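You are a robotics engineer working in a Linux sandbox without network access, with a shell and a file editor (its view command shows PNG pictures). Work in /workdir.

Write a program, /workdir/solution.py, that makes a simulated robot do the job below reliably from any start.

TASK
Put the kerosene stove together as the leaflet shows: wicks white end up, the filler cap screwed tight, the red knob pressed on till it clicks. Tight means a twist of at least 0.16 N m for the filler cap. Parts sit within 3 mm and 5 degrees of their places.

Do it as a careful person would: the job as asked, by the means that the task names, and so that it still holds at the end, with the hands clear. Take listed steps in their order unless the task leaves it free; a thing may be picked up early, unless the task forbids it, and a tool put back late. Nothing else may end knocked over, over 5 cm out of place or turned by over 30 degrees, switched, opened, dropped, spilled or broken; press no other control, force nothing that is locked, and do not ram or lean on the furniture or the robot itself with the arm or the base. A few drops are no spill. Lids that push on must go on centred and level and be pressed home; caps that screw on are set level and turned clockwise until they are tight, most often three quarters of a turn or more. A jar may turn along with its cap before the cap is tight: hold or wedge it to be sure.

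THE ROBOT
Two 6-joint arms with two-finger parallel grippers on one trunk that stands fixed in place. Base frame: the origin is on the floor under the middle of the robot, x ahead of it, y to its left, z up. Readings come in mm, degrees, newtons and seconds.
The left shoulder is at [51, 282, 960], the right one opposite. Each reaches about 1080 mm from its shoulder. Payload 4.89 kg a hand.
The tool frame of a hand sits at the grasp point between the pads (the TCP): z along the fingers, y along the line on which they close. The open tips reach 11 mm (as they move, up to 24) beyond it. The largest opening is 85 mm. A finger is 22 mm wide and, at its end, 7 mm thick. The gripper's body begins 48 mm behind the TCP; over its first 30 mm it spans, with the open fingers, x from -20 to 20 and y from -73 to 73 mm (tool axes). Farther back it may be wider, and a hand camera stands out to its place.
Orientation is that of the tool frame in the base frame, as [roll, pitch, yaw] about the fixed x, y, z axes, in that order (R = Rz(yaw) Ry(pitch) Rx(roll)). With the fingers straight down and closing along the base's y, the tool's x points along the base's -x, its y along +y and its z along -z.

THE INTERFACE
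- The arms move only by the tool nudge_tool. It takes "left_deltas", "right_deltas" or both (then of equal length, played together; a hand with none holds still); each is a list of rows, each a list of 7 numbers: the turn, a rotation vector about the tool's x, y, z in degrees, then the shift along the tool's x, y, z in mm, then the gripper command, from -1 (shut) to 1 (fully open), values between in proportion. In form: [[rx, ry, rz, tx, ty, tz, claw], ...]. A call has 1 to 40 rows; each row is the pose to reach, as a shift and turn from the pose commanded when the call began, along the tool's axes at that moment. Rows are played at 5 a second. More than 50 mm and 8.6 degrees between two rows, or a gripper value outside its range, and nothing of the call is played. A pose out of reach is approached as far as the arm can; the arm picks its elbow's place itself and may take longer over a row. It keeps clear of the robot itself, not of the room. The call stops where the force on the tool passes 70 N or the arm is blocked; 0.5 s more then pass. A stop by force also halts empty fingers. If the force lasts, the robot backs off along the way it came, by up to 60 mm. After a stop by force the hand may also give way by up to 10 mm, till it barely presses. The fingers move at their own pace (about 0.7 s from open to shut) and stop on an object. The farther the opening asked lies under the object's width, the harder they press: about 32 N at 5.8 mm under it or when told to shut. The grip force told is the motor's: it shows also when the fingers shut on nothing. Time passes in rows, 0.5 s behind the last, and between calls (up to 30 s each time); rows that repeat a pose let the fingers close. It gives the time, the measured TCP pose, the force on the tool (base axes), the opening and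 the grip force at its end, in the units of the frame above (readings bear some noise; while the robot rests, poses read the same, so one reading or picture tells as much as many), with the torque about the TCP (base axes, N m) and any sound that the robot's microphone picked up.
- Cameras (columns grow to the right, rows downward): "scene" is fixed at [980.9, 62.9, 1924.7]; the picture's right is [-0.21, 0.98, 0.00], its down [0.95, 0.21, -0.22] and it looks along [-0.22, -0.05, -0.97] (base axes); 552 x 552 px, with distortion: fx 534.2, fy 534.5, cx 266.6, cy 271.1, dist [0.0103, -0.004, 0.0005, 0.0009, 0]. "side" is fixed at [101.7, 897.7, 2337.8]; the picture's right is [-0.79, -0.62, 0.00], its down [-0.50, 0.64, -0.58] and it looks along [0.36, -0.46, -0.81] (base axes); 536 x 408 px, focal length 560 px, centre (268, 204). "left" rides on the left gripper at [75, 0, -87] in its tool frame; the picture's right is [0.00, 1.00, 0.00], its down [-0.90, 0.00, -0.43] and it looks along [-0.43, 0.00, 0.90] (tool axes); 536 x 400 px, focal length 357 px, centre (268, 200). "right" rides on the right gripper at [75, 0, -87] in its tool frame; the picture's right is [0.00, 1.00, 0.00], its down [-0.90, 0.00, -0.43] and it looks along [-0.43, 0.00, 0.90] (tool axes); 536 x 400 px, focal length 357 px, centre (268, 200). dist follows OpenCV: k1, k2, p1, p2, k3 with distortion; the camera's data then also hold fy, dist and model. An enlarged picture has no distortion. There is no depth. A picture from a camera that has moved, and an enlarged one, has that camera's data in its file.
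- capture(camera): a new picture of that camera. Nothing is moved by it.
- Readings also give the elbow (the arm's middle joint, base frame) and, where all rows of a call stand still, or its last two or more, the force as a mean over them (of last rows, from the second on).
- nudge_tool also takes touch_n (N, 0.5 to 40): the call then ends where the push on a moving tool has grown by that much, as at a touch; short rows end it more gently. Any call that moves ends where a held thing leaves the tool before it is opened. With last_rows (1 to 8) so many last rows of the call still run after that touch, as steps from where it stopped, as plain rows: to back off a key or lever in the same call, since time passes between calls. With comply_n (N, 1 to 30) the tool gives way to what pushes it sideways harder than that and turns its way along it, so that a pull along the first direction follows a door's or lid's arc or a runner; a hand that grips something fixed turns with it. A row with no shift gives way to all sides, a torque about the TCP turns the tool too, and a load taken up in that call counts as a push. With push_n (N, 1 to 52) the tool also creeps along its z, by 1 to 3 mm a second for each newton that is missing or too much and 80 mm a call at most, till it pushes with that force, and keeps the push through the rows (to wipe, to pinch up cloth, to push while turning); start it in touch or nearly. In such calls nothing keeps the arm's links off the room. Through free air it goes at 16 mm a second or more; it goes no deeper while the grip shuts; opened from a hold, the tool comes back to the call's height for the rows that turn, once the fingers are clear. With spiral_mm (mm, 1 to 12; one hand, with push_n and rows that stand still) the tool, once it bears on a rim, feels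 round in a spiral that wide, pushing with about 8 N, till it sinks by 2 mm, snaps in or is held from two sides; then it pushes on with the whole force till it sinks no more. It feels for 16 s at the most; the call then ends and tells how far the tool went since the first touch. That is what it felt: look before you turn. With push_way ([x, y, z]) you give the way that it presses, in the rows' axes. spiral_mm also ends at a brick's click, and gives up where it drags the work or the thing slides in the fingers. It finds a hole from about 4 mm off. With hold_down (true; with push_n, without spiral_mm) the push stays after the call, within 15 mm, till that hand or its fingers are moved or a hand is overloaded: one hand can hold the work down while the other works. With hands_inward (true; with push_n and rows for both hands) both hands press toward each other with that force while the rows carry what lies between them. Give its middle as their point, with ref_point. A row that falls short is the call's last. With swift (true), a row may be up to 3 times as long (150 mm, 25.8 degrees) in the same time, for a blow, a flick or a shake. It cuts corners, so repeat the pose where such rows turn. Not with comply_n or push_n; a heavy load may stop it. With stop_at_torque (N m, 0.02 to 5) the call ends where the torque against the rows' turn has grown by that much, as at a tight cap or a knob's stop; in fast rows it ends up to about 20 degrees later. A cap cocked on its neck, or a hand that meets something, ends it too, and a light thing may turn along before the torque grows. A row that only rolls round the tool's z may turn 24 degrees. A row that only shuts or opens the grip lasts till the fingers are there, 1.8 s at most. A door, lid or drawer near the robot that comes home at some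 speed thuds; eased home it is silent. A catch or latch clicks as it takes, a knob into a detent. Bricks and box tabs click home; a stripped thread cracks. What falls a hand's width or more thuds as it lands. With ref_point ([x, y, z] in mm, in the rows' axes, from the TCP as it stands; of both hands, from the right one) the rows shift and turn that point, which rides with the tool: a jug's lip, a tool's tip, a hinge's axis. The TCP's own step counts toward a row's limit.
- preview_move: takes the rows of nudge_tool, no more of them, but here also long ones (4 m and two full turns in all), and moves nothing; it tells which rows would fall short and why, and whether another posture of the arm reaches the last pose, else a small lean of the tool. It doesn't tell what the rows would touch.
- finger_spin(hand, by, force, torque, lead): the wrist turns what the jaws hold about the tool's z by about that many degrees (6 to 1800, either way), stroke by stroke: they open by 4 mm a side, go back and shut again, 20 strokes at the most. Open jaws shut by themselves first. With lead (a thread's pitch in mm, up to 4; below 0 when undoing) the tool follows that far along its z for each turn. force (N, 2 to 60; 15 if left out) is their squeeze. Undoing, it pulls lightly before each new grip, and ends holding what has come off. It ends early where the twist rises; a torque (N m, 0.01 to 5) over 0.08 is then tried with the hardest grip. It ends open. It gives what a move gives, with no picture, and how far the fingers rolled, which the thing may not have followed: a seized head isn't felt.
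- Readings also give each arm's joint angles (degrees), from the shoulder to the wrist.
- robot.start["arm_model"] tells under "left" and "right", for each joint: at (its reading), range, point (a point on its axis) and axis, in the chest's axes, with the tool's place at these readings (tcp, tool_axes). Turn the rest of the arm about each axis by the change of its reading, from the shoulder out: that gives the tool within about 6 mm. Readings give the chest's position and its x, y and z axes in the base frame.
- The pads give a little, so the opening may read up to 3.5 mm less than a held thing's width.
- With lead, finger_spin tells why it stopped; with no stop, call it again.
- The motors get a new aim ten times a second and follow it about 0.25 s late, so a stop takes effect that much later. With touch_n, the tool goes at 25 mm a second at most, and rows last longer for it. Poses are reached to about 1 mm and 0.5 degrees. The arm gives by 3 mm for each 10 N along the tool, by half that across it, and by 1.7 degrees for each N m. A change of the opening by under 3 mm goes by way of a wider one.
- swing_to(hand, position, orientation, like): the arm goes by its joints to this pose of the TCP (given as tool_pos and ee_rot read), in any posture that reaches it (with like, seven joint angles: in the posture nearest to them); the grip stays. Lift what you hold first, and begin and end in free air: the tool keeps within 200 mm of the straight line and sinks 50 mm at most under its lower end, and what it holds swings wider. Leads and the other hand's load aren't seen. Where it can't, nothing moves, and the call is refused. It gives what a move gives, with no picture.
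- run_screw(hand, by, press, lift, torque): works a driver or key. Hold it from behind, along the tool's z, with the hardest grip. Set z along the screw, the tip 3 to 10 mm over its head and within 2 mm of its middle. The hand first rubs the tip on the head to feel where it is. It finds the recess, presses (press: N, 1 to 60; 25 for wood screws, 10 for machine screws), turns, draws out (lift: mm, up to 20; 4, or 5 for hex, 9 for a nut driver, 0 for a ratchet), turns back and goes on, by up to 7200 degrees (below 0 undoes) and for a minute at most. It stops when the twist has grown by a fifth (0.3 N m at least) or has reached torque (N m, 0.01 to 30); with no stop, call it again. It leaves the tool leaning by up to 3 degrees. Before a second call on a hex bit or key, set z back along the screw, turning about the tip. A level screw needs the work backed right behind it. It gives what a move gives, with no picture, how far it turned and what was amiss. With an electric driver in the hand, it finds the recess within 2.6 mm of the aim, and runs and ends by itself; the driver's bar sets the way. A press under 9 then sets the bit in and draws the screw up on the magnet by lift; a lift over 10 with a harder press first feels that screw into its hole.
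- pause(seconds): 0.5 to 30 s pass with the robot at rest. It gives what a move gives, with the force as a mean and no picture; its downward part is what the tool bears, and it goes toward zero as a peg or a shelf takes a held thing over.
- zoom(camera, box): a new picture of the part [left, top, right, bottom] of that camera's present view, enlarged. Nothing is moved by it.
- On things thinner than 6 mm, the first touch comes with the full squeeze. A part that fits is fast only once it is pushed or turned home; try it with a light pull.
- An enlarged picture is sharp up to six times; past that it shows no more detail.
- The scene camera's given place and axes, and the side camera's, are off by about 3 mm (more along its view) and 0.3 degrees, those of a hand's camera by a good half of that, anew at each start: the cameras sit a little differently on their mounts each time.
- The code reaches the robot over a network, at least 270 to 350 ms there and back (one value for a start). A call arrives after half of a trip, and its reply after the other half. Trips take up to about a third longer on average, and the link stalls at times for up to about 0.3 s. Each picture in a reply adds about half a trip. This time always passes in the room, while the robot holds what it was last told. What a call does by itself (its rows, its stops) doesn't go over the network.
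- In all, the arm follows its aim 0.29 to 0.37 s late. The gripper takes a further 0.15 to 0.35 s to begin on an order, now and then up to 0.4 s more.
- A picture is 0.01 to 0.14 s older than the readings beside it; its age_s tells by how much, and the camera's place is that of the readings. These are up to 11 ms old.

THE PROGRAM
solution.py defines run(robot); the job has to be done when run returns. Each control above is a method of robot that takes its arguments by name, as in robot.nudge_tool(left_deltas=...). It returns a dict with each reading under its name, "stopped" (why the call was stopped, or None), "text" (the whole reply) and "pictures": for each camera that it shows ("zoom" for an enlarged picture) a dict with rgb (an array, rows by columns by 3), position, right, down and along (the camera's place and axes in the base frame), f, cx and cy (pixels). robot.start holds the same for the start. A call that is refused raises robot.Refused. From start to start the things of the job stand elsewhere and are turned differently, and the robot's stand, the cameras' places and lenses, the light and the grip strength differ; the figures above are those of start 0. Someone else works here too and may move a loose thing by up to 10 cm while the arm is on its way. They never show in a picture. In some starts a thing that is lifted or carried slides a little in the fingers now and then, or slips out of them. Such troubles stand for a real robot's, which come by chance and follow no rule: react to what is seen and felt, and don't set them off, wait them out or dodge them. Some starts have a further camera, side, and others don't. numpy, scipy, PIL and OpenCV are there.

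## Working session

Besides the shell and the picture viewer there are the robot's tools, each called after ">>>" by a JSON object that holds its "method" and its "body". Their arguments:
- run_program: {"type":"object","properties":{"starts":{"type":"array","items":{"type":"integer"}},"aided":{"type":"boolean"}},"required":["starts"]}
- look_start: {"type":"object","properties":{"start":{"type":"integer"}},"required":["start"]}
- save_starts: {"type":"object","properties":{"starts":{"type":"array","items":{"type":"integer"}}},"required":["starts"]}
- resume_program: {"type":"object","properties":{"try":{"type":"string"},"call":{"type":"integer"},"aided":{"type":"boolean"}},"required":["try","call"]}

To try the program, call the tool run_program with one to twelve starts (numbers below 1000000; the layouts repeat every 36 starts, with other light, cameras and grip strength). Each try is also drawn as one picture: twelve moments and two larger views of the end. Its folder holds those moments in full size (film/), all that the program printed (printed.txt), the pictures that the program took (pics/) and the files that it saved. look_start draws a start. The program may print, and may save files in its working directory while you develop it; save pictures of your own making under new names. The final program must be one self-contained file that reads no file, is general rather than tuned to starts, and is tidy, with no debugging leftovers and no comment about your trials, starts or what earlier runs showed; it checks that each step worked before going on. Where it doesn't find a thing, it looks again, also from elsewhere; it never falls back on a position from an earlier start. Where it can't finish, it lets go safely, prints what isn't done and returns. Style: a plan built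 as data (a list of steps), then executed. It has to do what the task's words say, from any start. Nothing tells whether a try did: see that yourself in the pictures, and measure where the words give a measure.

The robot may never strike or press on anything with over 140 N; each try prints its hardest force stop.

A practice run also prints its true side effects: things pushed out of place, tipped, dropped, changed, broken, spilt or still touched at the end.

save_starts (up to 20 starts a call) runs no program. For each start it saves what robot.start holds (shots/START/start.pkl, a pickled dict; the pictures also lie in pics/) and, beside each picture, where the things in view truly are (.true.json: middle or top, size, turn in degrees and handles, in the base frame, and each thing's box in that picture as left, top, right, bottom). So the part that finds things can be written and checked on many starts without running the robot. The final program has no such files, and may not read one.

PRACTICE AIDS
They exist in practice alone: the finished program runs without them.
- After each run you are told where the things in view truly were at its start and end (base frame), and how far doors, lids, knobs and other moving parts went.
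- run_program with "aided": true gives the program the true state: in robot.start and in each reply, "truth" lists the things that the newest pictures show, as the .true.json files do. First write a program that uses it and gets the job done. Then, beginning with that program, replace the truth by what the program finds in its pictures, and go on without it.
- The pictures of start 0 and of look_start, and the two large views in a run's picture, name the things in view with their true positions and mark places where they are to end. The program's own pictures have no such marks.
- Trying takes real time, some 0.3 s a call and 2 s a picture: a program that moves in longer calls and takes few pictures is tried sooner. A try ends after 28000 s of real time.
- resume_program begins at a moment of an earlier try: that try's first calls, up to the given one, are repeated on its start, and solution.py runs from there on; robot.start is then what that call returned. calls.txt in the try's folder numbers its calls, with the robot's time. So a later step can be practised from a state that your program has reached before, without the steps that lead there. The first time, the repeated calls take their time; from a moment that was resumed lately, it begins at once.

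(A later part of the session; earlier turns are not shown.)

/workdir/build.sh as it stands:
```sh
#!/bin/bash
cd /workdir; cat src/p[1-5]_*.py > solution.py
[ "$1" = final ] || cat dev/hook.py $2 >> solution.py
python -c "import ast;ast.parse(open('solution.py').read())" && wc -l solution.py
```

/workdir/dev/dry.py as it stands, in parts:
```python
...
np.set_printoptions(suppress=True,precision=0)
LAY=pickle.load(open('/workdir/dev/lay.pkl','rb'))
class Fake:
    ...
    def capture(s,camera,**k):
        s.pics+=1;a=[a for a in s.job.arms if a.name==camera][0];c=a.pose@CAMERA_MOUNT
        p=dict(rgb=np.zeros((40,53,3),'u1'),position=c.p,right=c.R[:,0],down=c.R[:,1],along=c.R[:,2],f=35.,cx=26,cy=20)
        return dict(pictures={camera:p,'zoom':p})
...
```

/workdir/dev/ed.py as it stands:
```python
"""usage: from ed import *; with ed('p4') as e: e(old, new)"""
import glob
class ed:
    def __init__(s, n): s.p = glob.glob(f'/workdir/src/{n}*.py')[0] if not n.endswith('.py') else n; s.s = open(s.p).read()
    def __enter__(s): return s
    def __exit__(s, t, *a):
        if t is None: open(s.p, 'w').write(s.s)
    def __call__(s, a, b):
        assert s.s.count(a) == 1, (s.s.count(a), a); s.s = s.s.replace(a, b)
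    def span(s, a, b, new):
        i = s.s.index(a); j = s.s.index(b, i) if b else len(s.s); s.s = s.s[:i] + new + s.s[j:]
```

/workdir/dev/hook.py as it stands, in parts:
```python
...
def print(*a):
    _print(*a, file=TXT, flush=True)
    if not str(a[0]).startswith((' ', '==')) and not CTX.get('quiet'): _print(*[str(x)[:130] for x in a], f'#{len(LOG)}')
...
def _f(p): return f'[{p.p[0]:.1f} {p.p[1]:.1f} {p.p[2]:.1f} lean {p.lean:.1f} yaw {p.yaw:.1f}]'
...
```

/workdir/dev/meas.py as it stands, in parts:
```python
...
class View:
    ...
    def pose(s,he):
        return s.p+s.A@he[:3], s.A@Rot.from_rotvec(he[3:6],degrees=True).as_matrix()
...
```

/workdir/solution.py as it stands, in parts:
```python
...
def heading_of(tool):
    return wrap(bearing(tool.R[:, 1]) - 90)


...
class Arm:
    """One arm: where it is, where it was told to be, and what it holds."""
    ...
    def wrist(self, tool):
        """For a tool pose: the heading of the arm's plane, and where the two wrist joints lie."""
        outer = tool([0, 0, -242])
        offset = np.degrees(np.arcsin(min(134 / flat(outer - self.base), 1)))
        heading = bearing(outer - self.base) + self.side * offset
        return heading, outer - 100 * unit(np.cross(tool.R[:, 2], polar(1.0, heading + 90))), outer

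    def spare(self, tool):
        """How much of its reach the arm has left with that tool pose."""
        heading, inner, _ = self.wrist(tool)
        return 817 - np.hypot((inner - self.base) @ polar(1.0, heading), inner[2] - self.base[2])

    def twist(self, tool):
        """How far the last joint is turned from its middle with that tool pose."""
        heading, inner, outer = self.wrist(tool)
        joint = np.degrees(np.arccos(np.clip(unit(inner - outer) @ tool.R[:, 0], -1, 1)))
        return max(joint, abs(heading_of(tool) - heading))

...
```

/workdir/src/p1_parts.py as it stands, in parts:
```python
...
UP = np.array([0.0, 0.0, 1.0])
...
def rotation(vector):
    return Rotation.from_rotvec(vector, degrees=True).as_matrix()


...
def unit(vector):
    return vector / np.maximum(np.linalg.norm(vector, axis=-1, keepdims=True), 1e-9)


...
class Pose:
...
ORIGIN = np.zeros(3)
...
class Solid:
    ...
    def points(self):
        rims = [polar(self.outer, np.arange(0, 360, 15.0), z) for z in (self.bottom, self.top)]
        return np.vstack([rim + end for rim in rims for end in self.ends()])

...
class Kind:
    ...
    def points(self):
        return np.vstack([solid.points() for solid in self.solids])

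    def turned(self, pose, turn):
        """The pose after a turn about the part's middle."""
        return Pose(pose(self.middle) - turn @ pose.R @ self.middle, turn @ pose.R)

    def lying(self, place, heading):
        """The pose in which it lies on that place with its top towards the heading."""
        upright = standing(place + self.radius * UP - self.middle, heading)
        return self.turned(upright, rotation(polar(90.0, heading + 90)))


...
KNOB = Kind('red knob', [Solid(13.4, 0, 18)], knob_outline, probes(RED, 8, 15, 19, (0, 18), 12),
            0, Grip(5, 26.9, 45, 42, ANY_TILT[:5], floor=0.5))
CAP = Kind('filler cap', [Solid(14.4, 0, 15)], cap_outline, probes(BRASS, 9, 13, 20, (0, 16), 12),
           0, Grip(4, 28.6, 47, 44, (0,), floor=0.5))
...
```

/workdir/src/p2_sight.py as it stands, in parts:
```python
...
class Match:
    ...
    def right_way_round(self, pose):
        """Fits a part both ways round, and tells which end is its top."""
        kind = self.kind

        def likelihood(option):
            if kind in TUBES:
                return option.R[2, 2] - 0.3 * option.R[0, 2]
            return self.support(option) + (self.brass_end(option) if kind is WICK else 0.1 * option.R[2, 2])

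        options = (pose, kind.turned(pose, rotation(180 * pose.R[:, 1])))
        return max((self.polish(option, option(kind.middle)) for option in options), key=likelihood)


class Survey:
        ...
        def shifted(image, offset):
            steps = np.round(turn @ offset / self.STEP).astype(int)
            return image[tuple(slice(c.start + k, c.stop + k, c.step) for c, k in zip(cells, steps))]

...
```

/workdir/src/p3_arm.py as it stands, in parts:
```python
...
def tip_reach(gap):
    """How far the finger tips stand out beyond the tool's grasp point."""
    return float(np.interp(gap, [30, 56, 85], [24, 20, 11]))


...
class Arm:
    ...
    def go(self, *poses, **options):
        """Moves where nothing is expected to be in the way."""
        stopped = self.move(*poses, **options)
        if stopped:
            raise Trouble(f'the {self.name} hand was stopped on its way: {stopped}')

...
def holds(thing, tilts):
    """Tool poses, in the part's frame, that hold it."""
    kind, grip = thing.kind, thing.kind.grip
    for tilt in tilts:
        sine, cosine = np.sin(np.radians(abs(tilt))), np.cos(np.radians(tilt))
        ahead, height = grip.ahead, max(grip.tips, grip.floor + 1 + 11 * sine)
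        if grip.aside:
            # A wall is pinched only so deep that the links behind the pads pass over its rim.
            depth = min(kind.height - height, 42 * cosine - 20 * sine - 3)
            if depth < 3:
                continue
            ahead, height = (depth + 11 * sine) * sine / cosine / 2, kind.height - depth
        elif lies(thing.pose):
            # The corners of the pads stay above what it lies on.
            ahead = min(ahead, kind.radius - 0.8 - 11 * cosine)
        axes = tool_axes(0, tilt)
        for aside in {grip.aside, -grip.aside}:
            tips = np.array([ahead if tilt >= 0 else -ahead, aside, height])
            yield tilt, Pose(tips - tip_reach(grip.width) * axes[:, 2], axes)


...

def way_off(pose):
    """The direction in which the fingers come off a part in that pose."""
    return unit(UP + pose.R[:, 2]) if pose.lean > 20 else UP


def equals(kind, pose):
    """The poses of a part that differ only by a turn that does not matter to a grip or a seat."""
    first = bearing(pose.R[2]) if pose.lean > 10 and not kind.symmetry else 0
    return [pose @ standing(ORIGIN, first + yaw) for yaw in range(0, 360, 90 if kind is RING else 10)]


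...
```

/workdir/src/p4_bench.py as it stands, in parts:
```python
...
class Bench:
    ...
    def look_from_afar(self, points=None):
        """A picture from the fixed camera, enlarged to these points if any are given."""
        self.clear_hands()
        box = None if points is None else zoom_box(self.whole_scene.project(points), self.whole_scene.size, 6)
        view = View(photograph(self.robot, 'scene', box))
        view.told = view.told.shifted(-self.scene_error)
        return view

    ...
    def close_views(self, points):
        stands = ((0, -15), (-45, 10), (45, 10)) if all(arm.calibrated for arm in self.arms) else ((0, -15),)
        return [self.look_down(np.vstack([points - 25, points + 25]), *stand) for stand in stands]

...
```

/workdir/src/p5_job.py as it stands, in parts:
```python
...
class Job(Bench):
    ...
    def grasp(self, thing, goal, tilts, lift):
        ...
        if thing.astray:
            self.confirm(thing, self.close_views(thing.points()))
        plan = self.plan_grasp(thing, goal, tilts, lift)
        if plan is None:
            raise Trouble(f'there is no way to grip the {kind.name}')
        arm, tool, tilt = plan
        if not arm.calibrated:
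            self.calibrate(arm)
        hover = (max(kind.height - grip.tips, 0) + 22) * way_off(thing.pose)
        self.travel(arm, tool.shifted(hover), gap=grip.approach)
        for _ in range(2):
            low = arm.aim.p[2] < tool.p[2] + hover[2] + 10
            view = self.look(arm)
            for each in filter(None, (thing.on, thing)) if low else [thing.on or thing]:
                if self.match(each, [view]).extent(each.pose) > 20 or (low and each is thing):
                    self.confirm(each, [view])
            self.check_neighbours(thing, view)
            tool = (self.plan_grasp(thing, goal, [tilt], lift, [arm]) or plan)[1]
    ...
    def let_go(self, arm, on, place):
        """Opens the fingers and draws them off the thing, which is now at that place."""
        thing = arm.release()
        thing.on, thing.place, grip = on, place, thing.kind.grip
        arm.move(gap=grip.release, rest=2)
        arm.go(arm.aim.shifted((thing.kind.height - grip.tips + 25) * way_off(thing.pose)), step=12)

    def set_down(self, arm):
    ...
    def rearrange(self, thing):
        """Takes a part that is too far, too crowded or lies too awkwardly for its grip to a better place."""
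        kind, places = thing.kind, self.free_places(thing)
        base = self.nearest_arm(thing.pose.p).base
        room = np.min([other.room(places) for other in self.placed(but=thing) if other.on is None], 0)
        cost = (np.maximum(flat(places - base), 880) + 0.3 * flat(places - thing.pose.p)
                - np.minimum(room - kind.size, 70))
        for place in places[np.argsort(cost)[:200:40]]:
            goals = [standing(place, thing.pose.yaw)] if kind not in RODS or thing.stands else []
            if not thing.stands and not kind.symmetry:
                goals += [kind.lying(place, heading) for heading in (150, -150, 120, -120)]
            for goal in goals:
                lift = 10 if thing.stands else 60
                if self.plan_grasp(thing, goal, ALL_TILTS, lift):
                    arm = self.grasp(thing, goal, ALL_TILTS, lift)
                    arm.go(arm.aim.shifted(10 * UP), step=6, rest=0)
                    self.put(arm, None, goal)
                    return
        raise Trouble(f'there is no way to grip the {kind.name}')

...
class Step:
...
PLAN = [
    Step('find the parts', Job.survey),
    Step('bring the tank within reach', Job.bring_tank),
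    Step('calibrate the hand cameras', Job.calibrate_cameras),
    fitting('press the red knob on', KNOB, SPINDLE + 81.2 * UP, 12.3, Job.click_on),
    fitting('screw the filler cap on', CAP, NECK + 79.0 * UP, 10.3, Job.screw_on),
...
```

View /tmp/v.png

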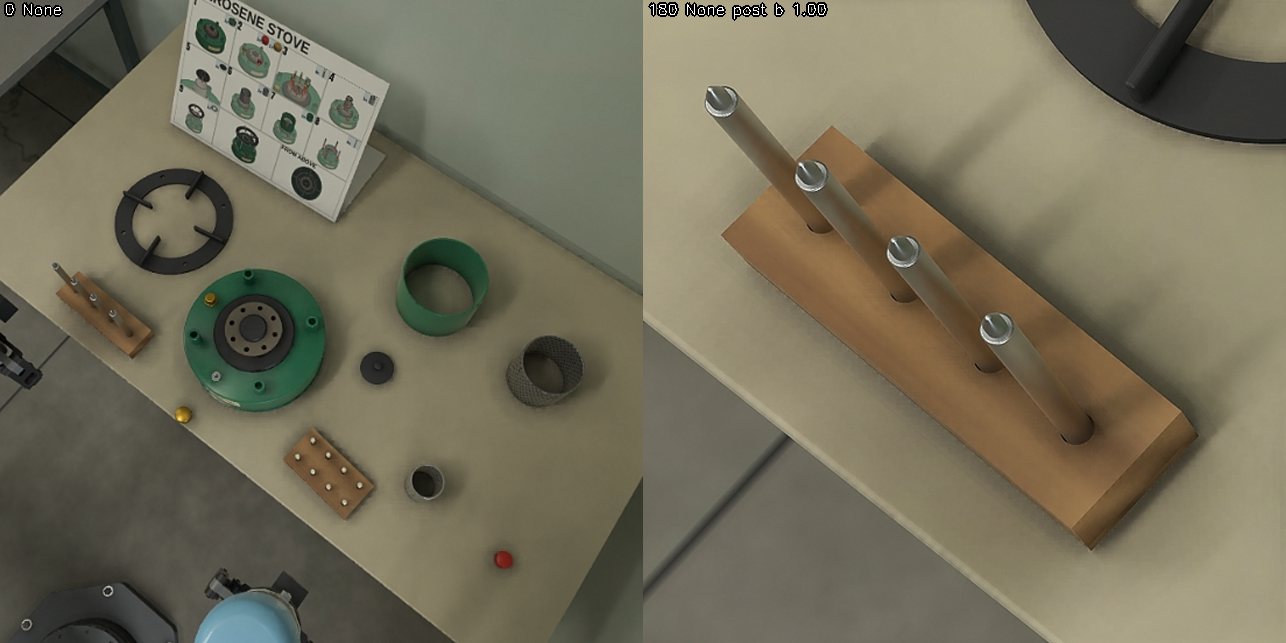

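```bash
cd /workdir; cp -r src old/src_v2; python - <<'E'
import sys; sys.path.insert(0,'/workdir/dev')
from ed import *
with ed('p1') as e:
    e('''    def lying(self, place, heading):''','''    def reversed(self, pose):
        """The pose with the part's ends changed round."""
        return self.turned(pose, rotation(180 * pose.R[:, 1]))

    def lying(self, place, heading):''')
with ed('p2') as e:
    e('''        options = (pose, kind.turned(pose, rotation(180 * pose.R[:, 1])))
''','''        options = (pose, kind.reversed(pose))
''')
with ed('p3') as e:
    e('''    """Tool poses, in the part's frame, that hold it."""
    kind, grip = thing.kind, thing.kind.grip
''','''    """Tool poses, in the part's frame, that hold it. A part that is upside down is held by its foot."""
    kind, grip = thing.kind, thing.kind.grip
    end = kind.reversed(Pose(ORIGIN)) if thing.pose.lean > 135 else Pose(ORIGIN)
''')
    e('''            ahead = min(ahead, kind.radius - 0.8 - 11 * cosine)
''','''            ahead = min(8, 0.8 * kind.radius - 11 * cosine)
''')
    e('''            yield tilt, Pose(tips - tip_reach(grip.width) * axes[:, 2], axes)
''','''            yield tilt, end @ Pose(tips - tip_reach(grip.width) * axes[:, 2], axes)
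''')
    e.span('def way_off(', 'def equals(', '''def way_off(pose, tool):
    """The direction in which the fingers come off a part in that pose."""
    axis = pose.R[:, 2] if pose.R[:, 2] @ tool.R[:, 2] < 0.3 else -pose.R[:, 2]
    return unit(UP + axis) if axis[2] < 0.94 else UP


''')
with ed('p5') as e:
    e('way_off(thing.pose)\n        self.travel','way_off(thing.pose, tool)\n        self.travel')
    e('''        arm.go(arm.aim.shifted((thing.kind.height - grip.tips + 25) * way_off(thing.pose)), step=12)
''','''        arm.go(arm.aim.shifted((thing.kind.height - grip.tips + 25) * way_off(thing.pose, arm.aim)), step=12)
''')
    e('(150, -150, 120, -120)]','(150, -150, 120, -120, 90, -90)]')
E
cat > dev/flip.py <<'E'

CTX['dump'] = True
def overturn(job, kind):
    t = next(t for t in job.things if t.kind is kind)
    t.place = kind.reversed(t.place)
    close, confirm = job.close_views, job.confirm
    for _ in range(2):
        def conf(thing, views):
            if thing is t and t.pose.lean > 135:
                t.place = kind.reversed(t.place); confirm(thing, views); t.place = kind.reversed(t.place)
            elif thing is t and len(views) > 1:
                was = t.pose.R[:, 2]; confirm(thing, views); print('ends', 'as believed' if t.pose.R[:, 2] @ was > 0 else 'changed', _f(t.pose))
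                if t.pose.R[:, 2] @ was < 0: t.place = kind.reversed(t.place)
            else: confirm(thing, views)
        job.confirm = conf
        job.rearrange(t)
    job.confirm = confirm
    job.close_views(t.points()); job.look_from_afar(np.vstack([t.points() - 15, t.points() + 15]))
PLAN[3:] = [Step('overturn knob', overturn, (KNOB,)), Step('overturn cap', overturn, (CAP,))]
Job.TRIES = 3
E
./build.sh dev dev/flip.py
```

```text
1930 solution.py
```

>>> {"method": "run_program", "body": {"starts": [0,9,17,22]}}

```text
start 0: the program ran to its end; ended at 384 s after 135 calls; force stops 0; side effects: none; picture: runs/033_start0/film.png
truly, at the start (base frame, mm): stove tank middle [841.0, 45.0, 794.0], turned -93.0 degrees; wick middle [658.0, -181.0, 766.0], turned -93.0 degrees; wick middle [657.0, -217.0, 766.0], turned -93.0 degrees; wick middle [655.0, -253.0, 766.0], turned -93.0 degrees; wick middle [653.0, -288.0, 766.0], turned -93.0 degrees; wick middle [696.0, -182.0, 766.0], turned -93.0 degrees; wick middle [695.0, -218.0, 766.0], turned -93.0 degrees; wick middle [693.0, -254.0, 766.0], turned -93.0 degrees; wick middle [691.0, -290.0, 766.0], turned -93.0 degrees; inner chimney middle [788.0, -356.0, 777.0], turned 46.0 degrees; outer chimney middle [955.0, -352.0, 787.0], turned -153.0 degrees; heat shield middle [948.0, -183.0, 795.0], turned -88.0 degrees; flame spreader middle [784.0, -260.0, 753.0], turned -93.0 degrees; stove post middle [674.0, 434.0, 818.0], turned -93.0 degrees; stove post middle [672.0, 388.0, 818.0], turned -93.0 degrees; stove post middle [670.0, 342.0, 818.0], turned -93.0 degrees
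truly, at the end (base frame, mm): stove tank middle [841.0, 45.0, 794.0], turned -93.0 degrees; wick middle [658.0, -181.0, 766.0], turned -93.0 degrees; wick middle [657.0, -217.0, 766.0], turned -93.0 degrees; wick middle [655.0, -253.0, 766.0], turned -93.0 degrees; wick middle [653.0, -288.0, 766.0], turned -93.0 degrees; wick middle [696.0, -182.0, 766.0], turned -93.0 degrees; wick middle [695.0, -218.0, 766.0], turned -93.0 degrees; wick middle [693.0, -254.0, 766.0], turned -93.0 degrees; wick middle [691.0, -290.0, 766.0], turned -93.0 degrees; inner chimney middle [788.0, -356.0, 777.0], turned 46.0 degrees; outer chimney middle [955.0, -352.0, 787.0], turned -153.0 degrees; heat shield middle [948.0, -183.0, 795.0], turned -88.0 degrees; flame spreader middle [784.0, -260.0, 753.0], turned -93.0 degrees; stove post middle [674.0, 434.0, 818.0], turned -93.0 degrees; stove post middle [672.0, 388.0, 818.0], turned -93.0 degrees; stove post middle [670.0, 342.0, 818.0], turned -93.0 degrees
put on None [711.9 -431.2 753.4 lean 90.0 yaw -135.6] #28
ends changed [698.5 -421.1 752.7 lean 88.7 yaw -124.2] #31
put on None [711.9 -431.2 740.0 lean 0.0 yaw -135.6] #34
put on None [647.0 42.1 754.4 lean 90.0 yaw 65.8] #44
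ends changed [641.9 56.6 754.4 lean 89.2 yaw 5.1] #47
put on None [647.0 42.1 740.0 lean 0.0 yaw 65.8] #49
The stove is put together. #53
END 333s real #53

start 9: the program ran to its end; ended at 618 s after 222 calls; force stops 0; side effects: none; picture: runs/033_start9/film.png
truly, at the start (base frame, mm): stove tank middle [854.0, 89.0, 794.0], turned -91.0 degrees; wick middle [719.0, -79.0, 766.0], turned -104.0 degrees; wick middle [710.0, -114.0, 766.0], turned -104.0 degrees; wick middle [701.0, -149.0, 766.0], turned -104.0 degrees; wick middle [692.0, -184.0, 766.0], turned -104.0 degrees; wick middle [756.0, -89.0, 766.0], turned -104.0 degrees; wick middle [747.0, -123.0, 766.0], turned -104.0 degrees; wick middle [738.0, -158.0, 766.0], turned -104.0 degrees; wick middle [729.0, -193.0, 766.0], turned -104.0 degrees; inner chimney middle [652.0, -294.0, 777.0], turned 28.0 degrees; outer chimney middle [833.0, -417.0, 787.0], turned -68.0 degrees; heat shield middle [941.0, -171.0, 795.0], turned -77.0 degrees; flame spreader middle [774.0, -278.0, 753.0], turned -114.0 degrees; stove post middle [675.0, 462.0, 818.0], turned -88.0 degrees; stove post middle [676.0, 416.0, 818.0], turned -88.0 degrees; stove post middle [678.0, 370.0, 818.0], turned -88.0 degrees
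truly, at the end (base frame, mm): stove tank middle [817.0, 98.0, 794.0], turned -90.0 degrees; wick middle [719.0, -79.0, 766.0], turned -104.0 degrees; wick middle [710.0, -114.0, 766.0], turned -104.0 degrees; wick middle [701.0, -149.0, 766.0], turned -104.0 degrees; wick middle [692.0, -184.0, 766.0], turned -104.0 degrees; wick middle [756.0, -89.0, 766.0], turned -104.0 degrees; wick middle [747.0, -123.0, 766.0], turned -104.0 degrees; wick middle [738.0, -158.0, 766.0], turned -104.0 degrees; wick middle [729.0, -193.0, 766.0], turned -104.0 degrees; inner chimney middle [652.0, -294.0, 777.0], turned 28.0 degrees; outer chimney middle [833.0, -417.0, 787.0], turned -68.0 degrees; heat shield middle [941.0, -171.0, 795.0], turned -77.0 degrees; flame spreader middle [774.0, -278.0, 753.0], turned -114.0 degrees; stove post middle [675.0, 463.0, 818.0], turned -88.0 degrees; stove post middle [676.0, 417.0, 818.0], turned -88.0 degrees; stove post middle [678.0, 371.0, 818.0], turned -88.0 degrees
overturn knob: the right hand was stopped on its way: stopped in row 27 (right hand): the arm was blocked (forearm on something ou #27
put on None [730.9 -373.5 758.0 lean 180.0 yaw 180.0] #28
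put on None [698.9 -397.5 740.0 lean 0.0 yaw 0.0] #41
put on None [698.9 -397.5 740.0 lean 0.0 yaw 0.0] #44
overturn cap: the left hand was stopped on its way: stopped in row 24 (left hand): the force on the tool changed by as much as was #54
put on None [675.4 134.5 755.0 lean 180.0 yaw 180.0] #55
overturn cap: the filler cap is not where it was expected #67
ends as believed [682.4 207.5 740.0 lean 0.0 yaw 0.0] #84
ends as believed [682.4 207.5 740.0 lean 0.0 yaw 0.0] #84
put on None [641.6 209.2 754.4 lean 90.0 yaw 67.3] #87
ends changed [629.8 201.5 754.6 lean 89.5 yaw 127.2] #90
ends as believed [642.6 209.3 754.8 lean 90.5 yaw -52.8] #90
ends as believed [642.6 209.3 754.8 lean 90.5 yaw -52.8] #90
put on None [641.6 209.2 740.0 lean 0.0 yaw 67.3] #93
The stove is put together. #97
END 509s real #97

start 17: the program ran to its end; ended at 422 s after 151 calls; force stops 0; side effects: none; picture: runs/033_start17/film.png
truly, at the start (base frame, mm): stove tank middle [861.0, 118.0, 794.0], turned -88.0 degrees; wick middle [794.0, -68.0, 766.0], turned -104.0 degrees; wick middle [785.0, -103.0, 766.0], turned -104.0 degrees; wick middle [776.0, -138.0, 766.0], turned -104.0 degrees; wick middle [767.0, -172.0, 766.0], turned -104.0 degrees; wick middle [830.0, -77.0, 766.0], turned -104.0 degrees; wick middle [822.0, -112.0, 766.0], turned -104.0 degrees; wick middle [813.0, -147.0, 766.0], turned -104.0 degrees; wick middle [804.0, -182.0, 766.0], turned -104.0 degrees; inner chimney middle [840.0, -335.0, 777.0], turned 144.0 degrees; outer chimney middle [977.0, -318.0, 787.0], turned -83.0 degrees; heat shield middle [982.0, -140.0, 795.0], turned 94.0 degrees; flame spreader middle [741.0, -332.0, 753.0], turned 3.0 degrees; stove post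 middle [752.0, 502.0, 818.0], turned -115.0 degrees; stove post middle [733.0, 460.0, 818.0], turned -115.0 degrees; stove post middle [714.0, 418.0, 818.0], turned -115.0 degrees
truly, at the end (base frame, mm): stove tank middle [728.0, 174.0, 794.0], turned -88.0 degrees; wick middle [794.0, -68.0, 766.0], turned -104.0 degrees; wick middle [785.0, -103.0, 766.0], turned -104.0 degrees; wick middle [776.0, -138.0, 766.0], turned -104.0 degrees; wick middle [767.0, -172.0, 766.0], turned -104.0 degrees; wick middle [830.0, -77.0, 766.0], turned -104.0 degrees; wick middle [822.0, -112.0, 766.0], turned -104.0 degrees; wick middle [813.0, -147.0, 766.0], turned -104.0 degrees; wick middle [804.0, -182.0, 766.0], turned -104.0 degrees; inner chimney middle [840.0, -335.0, 777.0], turned 144.0 degrees; outer chimney middle [977.0, -318.0, 787.0], turned -83.0 degrees; heat shield middle [982.0, -140.0, 795.0], turned 94.0 degrees; flame spreader middle [741.0, -332.0, 753.0], turned 3.0 degrees; stove post middle [752.0, 502.0, 818.0], turned -115.0 degrees; stove post middle [733.0, 460.0, 818.0], turned -115.0 degrees; stove post middle [714.0, 418.0, 818.0], turned -115.0 degrees
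put on None [672.5 -186.7 753.4 lean 90.0 yaw -135.6] #30
ends as believed [672.3 -183.2 754.0 lean 92.8 yaw -108.1] #33
put on None [656.5 -186.7 740.0 lean 0.0 yaw -135.6] #36
put on None [661.7 -27.0 754.4 lean 90.0 yaw -135.6] #46
ends changed [645.9 -24.6 754.3 lean 89.3 yaw -128.5] #49
put on None [661.7 -27.0 740.0 lean 0.0 yaw -135.6] #52
The stove is put together. #56
END 335s real #56

start 22: the program ran to its end; ended at 359 s after 136 calls; force stops 0; side effects: none; picture: runs/033_start22/film.png
truly, at the start (base frame, mm): stove tank middle [832.0, 98.0, 794.0], turned -91.0 degrees; wick middle [699.0, -124.0, 766.0], turned -105.0 degrees; wick middle [690.0, -159.0, 766.0], turned -105.0 degrees; wick middle [681.0, -194.0, 766.0], turned -105.0 degrees; wick middle [671.0, -229.0, 766.0], turned -105.0 degrees; wick middle [736.0, -134.0, 766.0], turned -105.0 degrees; wick middle [727.0, -169.0, 766.0], turned -105.0 degrees; wick middle [717.0, -204.0, 766.0], turned -105.0 degrees; wick middle [708.0, -239.0, 766.0], turned -105.0 degrees; inner chimney middle [932.0, -425.0, 777.0], turned -12.0 degrees; outer chimney middle [1058.0, -342.0, 787.0], turned 119.0 degrees; heat shield middle [873.0, -147.0, 795.0], turned -105.0 degrees; flame spreader middle [753.0, -354.0, 753.0], turned -161.0 degrees; stove post middle [667.0, 495.0, 818.0], turned -92.0 degrees; stove post middle [665.0, 449.0, 818.0], turned -92.0 degrees; stove post middle [664.0, 403.0, 818.0], turned -92.0 degrees
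truly, at the end (base frame, mm): stove tank middle [832.0, 98.0, 794.0], turned -91.0 degrees; wick middle [690.0, -159.0, 766.0], turned -105.0 degrees; wick middle [681.0, -194.0, 766.0], turned -105.0 degrees; wick middle [671.0, -229.0, 766.0], turned -105.0 degrees; wick middle [736.0, -134.0, 766.0], turned -105.0 degrees; wick middle [727.0, -169.0, 766.0], turned -105.0 degrees; wick middle [717.0, -204.0, 766.0], turned -105.0 degrees; wick middle [708.0, -239.0, 766.0], turned -105.0 degrees; inner chimney middle [932.0, -425.0, 777.0], turned -12.0 degrees; outer chimney middle [1058.0, -342.0, 787.0], turned 119.0 degrees; heat shield middle [873.0, -147.0, 795.0], turned -105.0 degrees; flame spreader middle [753.0, -354.0, 753.0], turned -161.0 degrees; stove post middle [667.0, 495.0, 818.0], turned -92.0 degrees; stove post middle [665.0, 449.0, 818.0], turned -92.0 degrees; stove post middle [664.0, 403.0, 818.0], turned -92.0 degrees; stove post middle [662.0, 357.0, 818.0], turned -92.0 degrees
put on None [648.7 -382.8 753.4 lean 90.0 yaw -135.6] #28
ends changed [634.1 -374.3 752.2 lean 88.7 yaw 86.7] #31
put on None [648.7 -398.8 740.0 lean 0.0 yaw -135.6] #34
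put on None [650.0 196.6 754.4 lean 90.0 yaw 67.3] #44
ends as believed [651.1 200.6 754.5 lean 89.1 yaw -67.0] #47
put on None [650.0 196.6 740.0 lean 0.0 yaw 67.3] #50
The stove is put together. #54
END 313s real #54
```

```bash
cd /workdir; grep -n -B4 -A2 "blocked" runs/033_start9/log.txt | sed -E 's/ +/ /g' | cut -c1-420 | head -24; grep -n -B7 "left hand was stopped" runs/033_start9/log.txt | sed -E 's/ +/ /g' | cut -c1-200; grep -h GRASP runs/033_*/log.txt | grep -v tank; python dev/lv.py 33_0 "[35,36,37,38,42,43,44,45,50,51,52,53]" 4 0.75 raw 2>&1 | tail -1
```

```text
125- 46r t145 n2 [ 720.8 -376.9 767.6] F[ 0.6 0.4 -0.5] g26.3/39 
126- GRASP red knob right head 20 tilt 29 gap 26.3 hold [-4.7 0. 13.5]
127- 47r t146 n2 [ 720.7 -376.8 777.5] F[-1. 0.2 1.1] g26.3/39 
128- 48r t149 n4 [ 722. -375.8 885. ] F[ 0.5 0.4 -0.5] g26.3/39 
129: 49r t156 n31 [ 710.3 -393.7 887.8] F[ 0. -0.4 -0.5] g26.3/39 the right forearm leant on something, up to 74 N | hardest press of base, trunk or arm so far: 71 N | stops so far: 1 | stopped in row 27 (right hand): the arm was blocked (forearm on something outside); the commanded pose is now the measured one
130:overturn knob: the right hand was stopped on its way: stopped in row 27 (right hand): the arm was blocked (forearm on something outside); the commanded pose is now the measured one
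131- 50r t160 n14 [ 721.1 -377.2 885.9] F[0.4 0.6 0.2] g26.3/39 hardest press of base, trunk or arm so far: 71 N | stops so far: 1
132- see red knob [27] 0.89/27 [732.0 -373.1 875.1 lean 179.4 yaw -180.0]
214- 118l t342 n2 [670.6 120.9 774.4] F[-0.6 0. -0.4] g28.7/39 hardest press of base, trunk or arm so far: 71 N | stops so far: 1
215- 119l t344 n5 [670.4 120.6 897.6] F[-0.2 0.4 0. ] g28.7/39 hardest press of base, trunk or arm so far: 71 N | stops so far: 1
216- 120l t350 n27 [658.4 142. 896.7] F[ 0.2 -0.7 0.3] g28.7/39 hardest press of base, trunk or arm so far: 71 N | stops so far: 1
217- see filler cap [53] 0.67/36 [651.9 137.8 882.6 lean 91.3 yaw 119.2]
218- see filler cap [53] 0.79/38 [655.7 139.9 885.8 lean 100.7 yaw 121.0]
219- HELD filler cap True slid [ 2. 0. -5.7] turn [-8.7 10.7 7.5] BIG
220- 122l t358 n26 [657.6 140.6 791. ] F[-1.4 1.7 2.2] g28.7/38 {'touch_n': 4} hardest press of base, trunk or arm so far: 71 N | stops so far: 1 | TOUCH@24
221:overturn cap: the left hand was stopped on its way: stopped in row 24 (left hand): the force on the tool changed by as much as was asked; the commanded pose now lies on the row's line, as far alon
  GRASP red knob right head -10 tilt 29 gap 26.9 hold [-5.  -0.  13.7]
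  GRASP red knob right head -30 tilt 44 gap 26.9 hold [-6.9  0.  29.1]
  GRASP filler cap left head -20 tilt 29 gap 28.5 hold [-2.1 -0.  15.3]
  GRASP filler cap right head 89 tilt 48 gap 28.7 hold [ 9.7  0.  26.4]
  GRASP red knob right head 10 tilt 43 gap 26.4 hold [-3.7  0.  14.8]
  GRASP red knob right head -30 tilt 40 gap 26.7 hold [-9.1  0.  28.3]
  GRASP filler cap right head 20 tilt 43 gap 28.2 hold [-1.   0.  17.5]
  GRASP filler cap left head -31 tilt 47 gap 28.9 hold [-9.2  0.  28. ]
  GRASP red knob right head -10 tilt 29 gap 26.9 hold [-4.3  0.  13.9]
  GRASP red knob right head -30 tilt 44 gap 27.0 hold [-8.6  0.  28.9]
  GRASP filler cap left head -10 tilt 43 gap 28.6 hold [-1.5  0.  17.7]
  GRASP filler cap left head 28 tilt 46 gap 29.0 hold [-8.3  0.  28.4]
  GRASP red knob right head 20 tilt 29 gap 26.3 hold [-4.7  0.  13.5]
  GRASP red knob right head -10 tilt 0 gap 26.4 hold [-0.2  0.  29. ]
  GRASP red knob right head -10 tilt 0 gap 26.3 hold [-0.5  0.  27.8]
  GRASP filler cap left head -110 tilt 57 gap 28.7 hold [ 0.2 -0.  17. ]
  GRASP filler cap left head -10 tilt 43 gap 28.9 hold [-1.3  0.  16.5]
  GRASP filler cap left head 31 tilt 45 gap 28.6 hold [-9. -0. 28.]
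IndexError: list index out of range
```

```bash
cd /workdir; cat src/p[1-3]_*.py > solution.py; cat >> solution.py <<'E'


def run(robot):
    arm = Arm(robot, 'right'); s = robot.start
    print(s['right_joint angles'], s['right_elbow'], s['right_ee_rot'], heading_of(arm.pose), 180 - arm.pose.lean, arm.wrist(arm.pose), arm.spare(arm.pose), arm.twist(arm.pose))
    for c in ('scene', 'side'):
        try: cv2.imwrite(c + '_x.png', robot.capture(camera=c)['pictures'][c]['rgb'][..., ::-1])
        except Exception as e: print(e)
E
```

```text
(no output)
```

>>> {"method": "resume_program", "body": {"try": "033_start9", "call": 49}}

```text
start 9: the program ran to its end; ended at 152 s after 2 calls; force stops 0; side effects: ks knob is still touched; picture: runs/034_start9/film.png
truly, at the start (base frame, mm): stove tank middle [854.0, 89.0, 794.0], turned -91.0 degrees; wick middle [719.0, -79.0, 766.0], turned -104.0 degrees; wick middle [710.0, -114.0, 766.0], turned -104.0 degrees; wick middle [701.0, -149.0, 766.0], turned -104.0 degrees; wick middle [692.0, -184.0, 766.0], turned -104.0 degrees; wick middle [756.0, -89.0, 766.0], turned -104.0 degrees; wick middle [747.0, -123.0, 766.0], turned -104.0 degrees; wick middle [738.0, -158.0, 766.0], turned -104.0 degrees; wick middle [729.0, -193.0, 766.0], turned -104.0 degrees; inner chimney middle [652.0, -294.0, 777.0], turned 28.0 degrees; outer chimney middle [833.0, -417.0, 787.0], turned -68.0 degrees; heat shield middle [941.0, -171.0, 795.0], turned -77.0 degrees; flame spreader middle [774.0, -278.0, 753.0], turned -114.0 degrees; stove post middle [675.0, 462.0, 818.0], turned -88.0 degrees; stove post middle [676.0, 416.0, 818.0], turned -88.0 degrees; stove post middle [678.0, 370.0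, 818.0], turned -88.0 degrees
truly, at the end (base frame, mm): stove tank middle [854.0, 89.0, 794.0], turned -91.0 degrees; wick middle [719.0, -79.0, 766.0], turned -104.0 degrees; wick middle [710.0, -114.0, 766.0], turned -104.0 degrees; wick middle [701.0, -149.0, 766.0], turned -104.0 degrees; wick middle [692.0, -184.0, 766.0], turned -104.0 degrees; wick middle [756.0, -89.0, 766.0], turned -104.0 degrees; wick middle [747.0, -123.0, 766.0], turned -104.0 degrees; wick middle [738.0, -158.0, 766.0], turned -104.0 degrees; wick middle [729.0, -193.0, 766.0], turned -104.0 degrees; inner chimney middle [652.0, -294.0, 777.0], turned 28.0 degrees; outer chimney middle [833.0, -417.0, 787.0], turned -68.0 degrees; heat shield middle [941.0, -171.0, 795.0], turned -77.0 degrees; flame spreader middle [774.0, -278.0, 753.0], turned -114.0 degrees; stove post middle [675.0, 462.0, 818.0], turned -88.0 degrees; stove post middle [676.0, 416.0, 818.0], turned -88.0 degrees; stove post middle [678.0, 370.0, 818.0], turned -88.0 degrees
[-19.5, 46.2, 0.0, 63.3, 70.1, 67.8, 12.9] [353.1, -516.3, 1255.0] [168.7, -43.1, 144.1] -43.67461218589122 44.27414438910543 (np.float64(-19.47378222602815), array([ 742.24451373, -519.11346647, 1123.09119738]), array([ 815.14052359, -544.88976441, 1059.67389524])) 121.35368582932347 24.20082995986307
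```

```bash
cd /workdir; ls; wc -l src/*; cat build.sh
```

```text
build.sh
dev
mont.py
old
pics
runs
shots
show_truth.py
solution.py
src
start0
  424 src/p1_parts.py
  333 src/p2_sight.py
  322 src/p3_arm.py
  309 src/p4_bench.py
  436 src/p5_job.py
 1824 total
#!/bin/bash
cd /workdir; cat src/p[1-5]_*.py > solution.py
[ "$1" = final ] || cat dev/hook.py $2 >> solution.py
python -c "import ast;ast.parse(open('solution.py').read())" && wc -l solution.py
```

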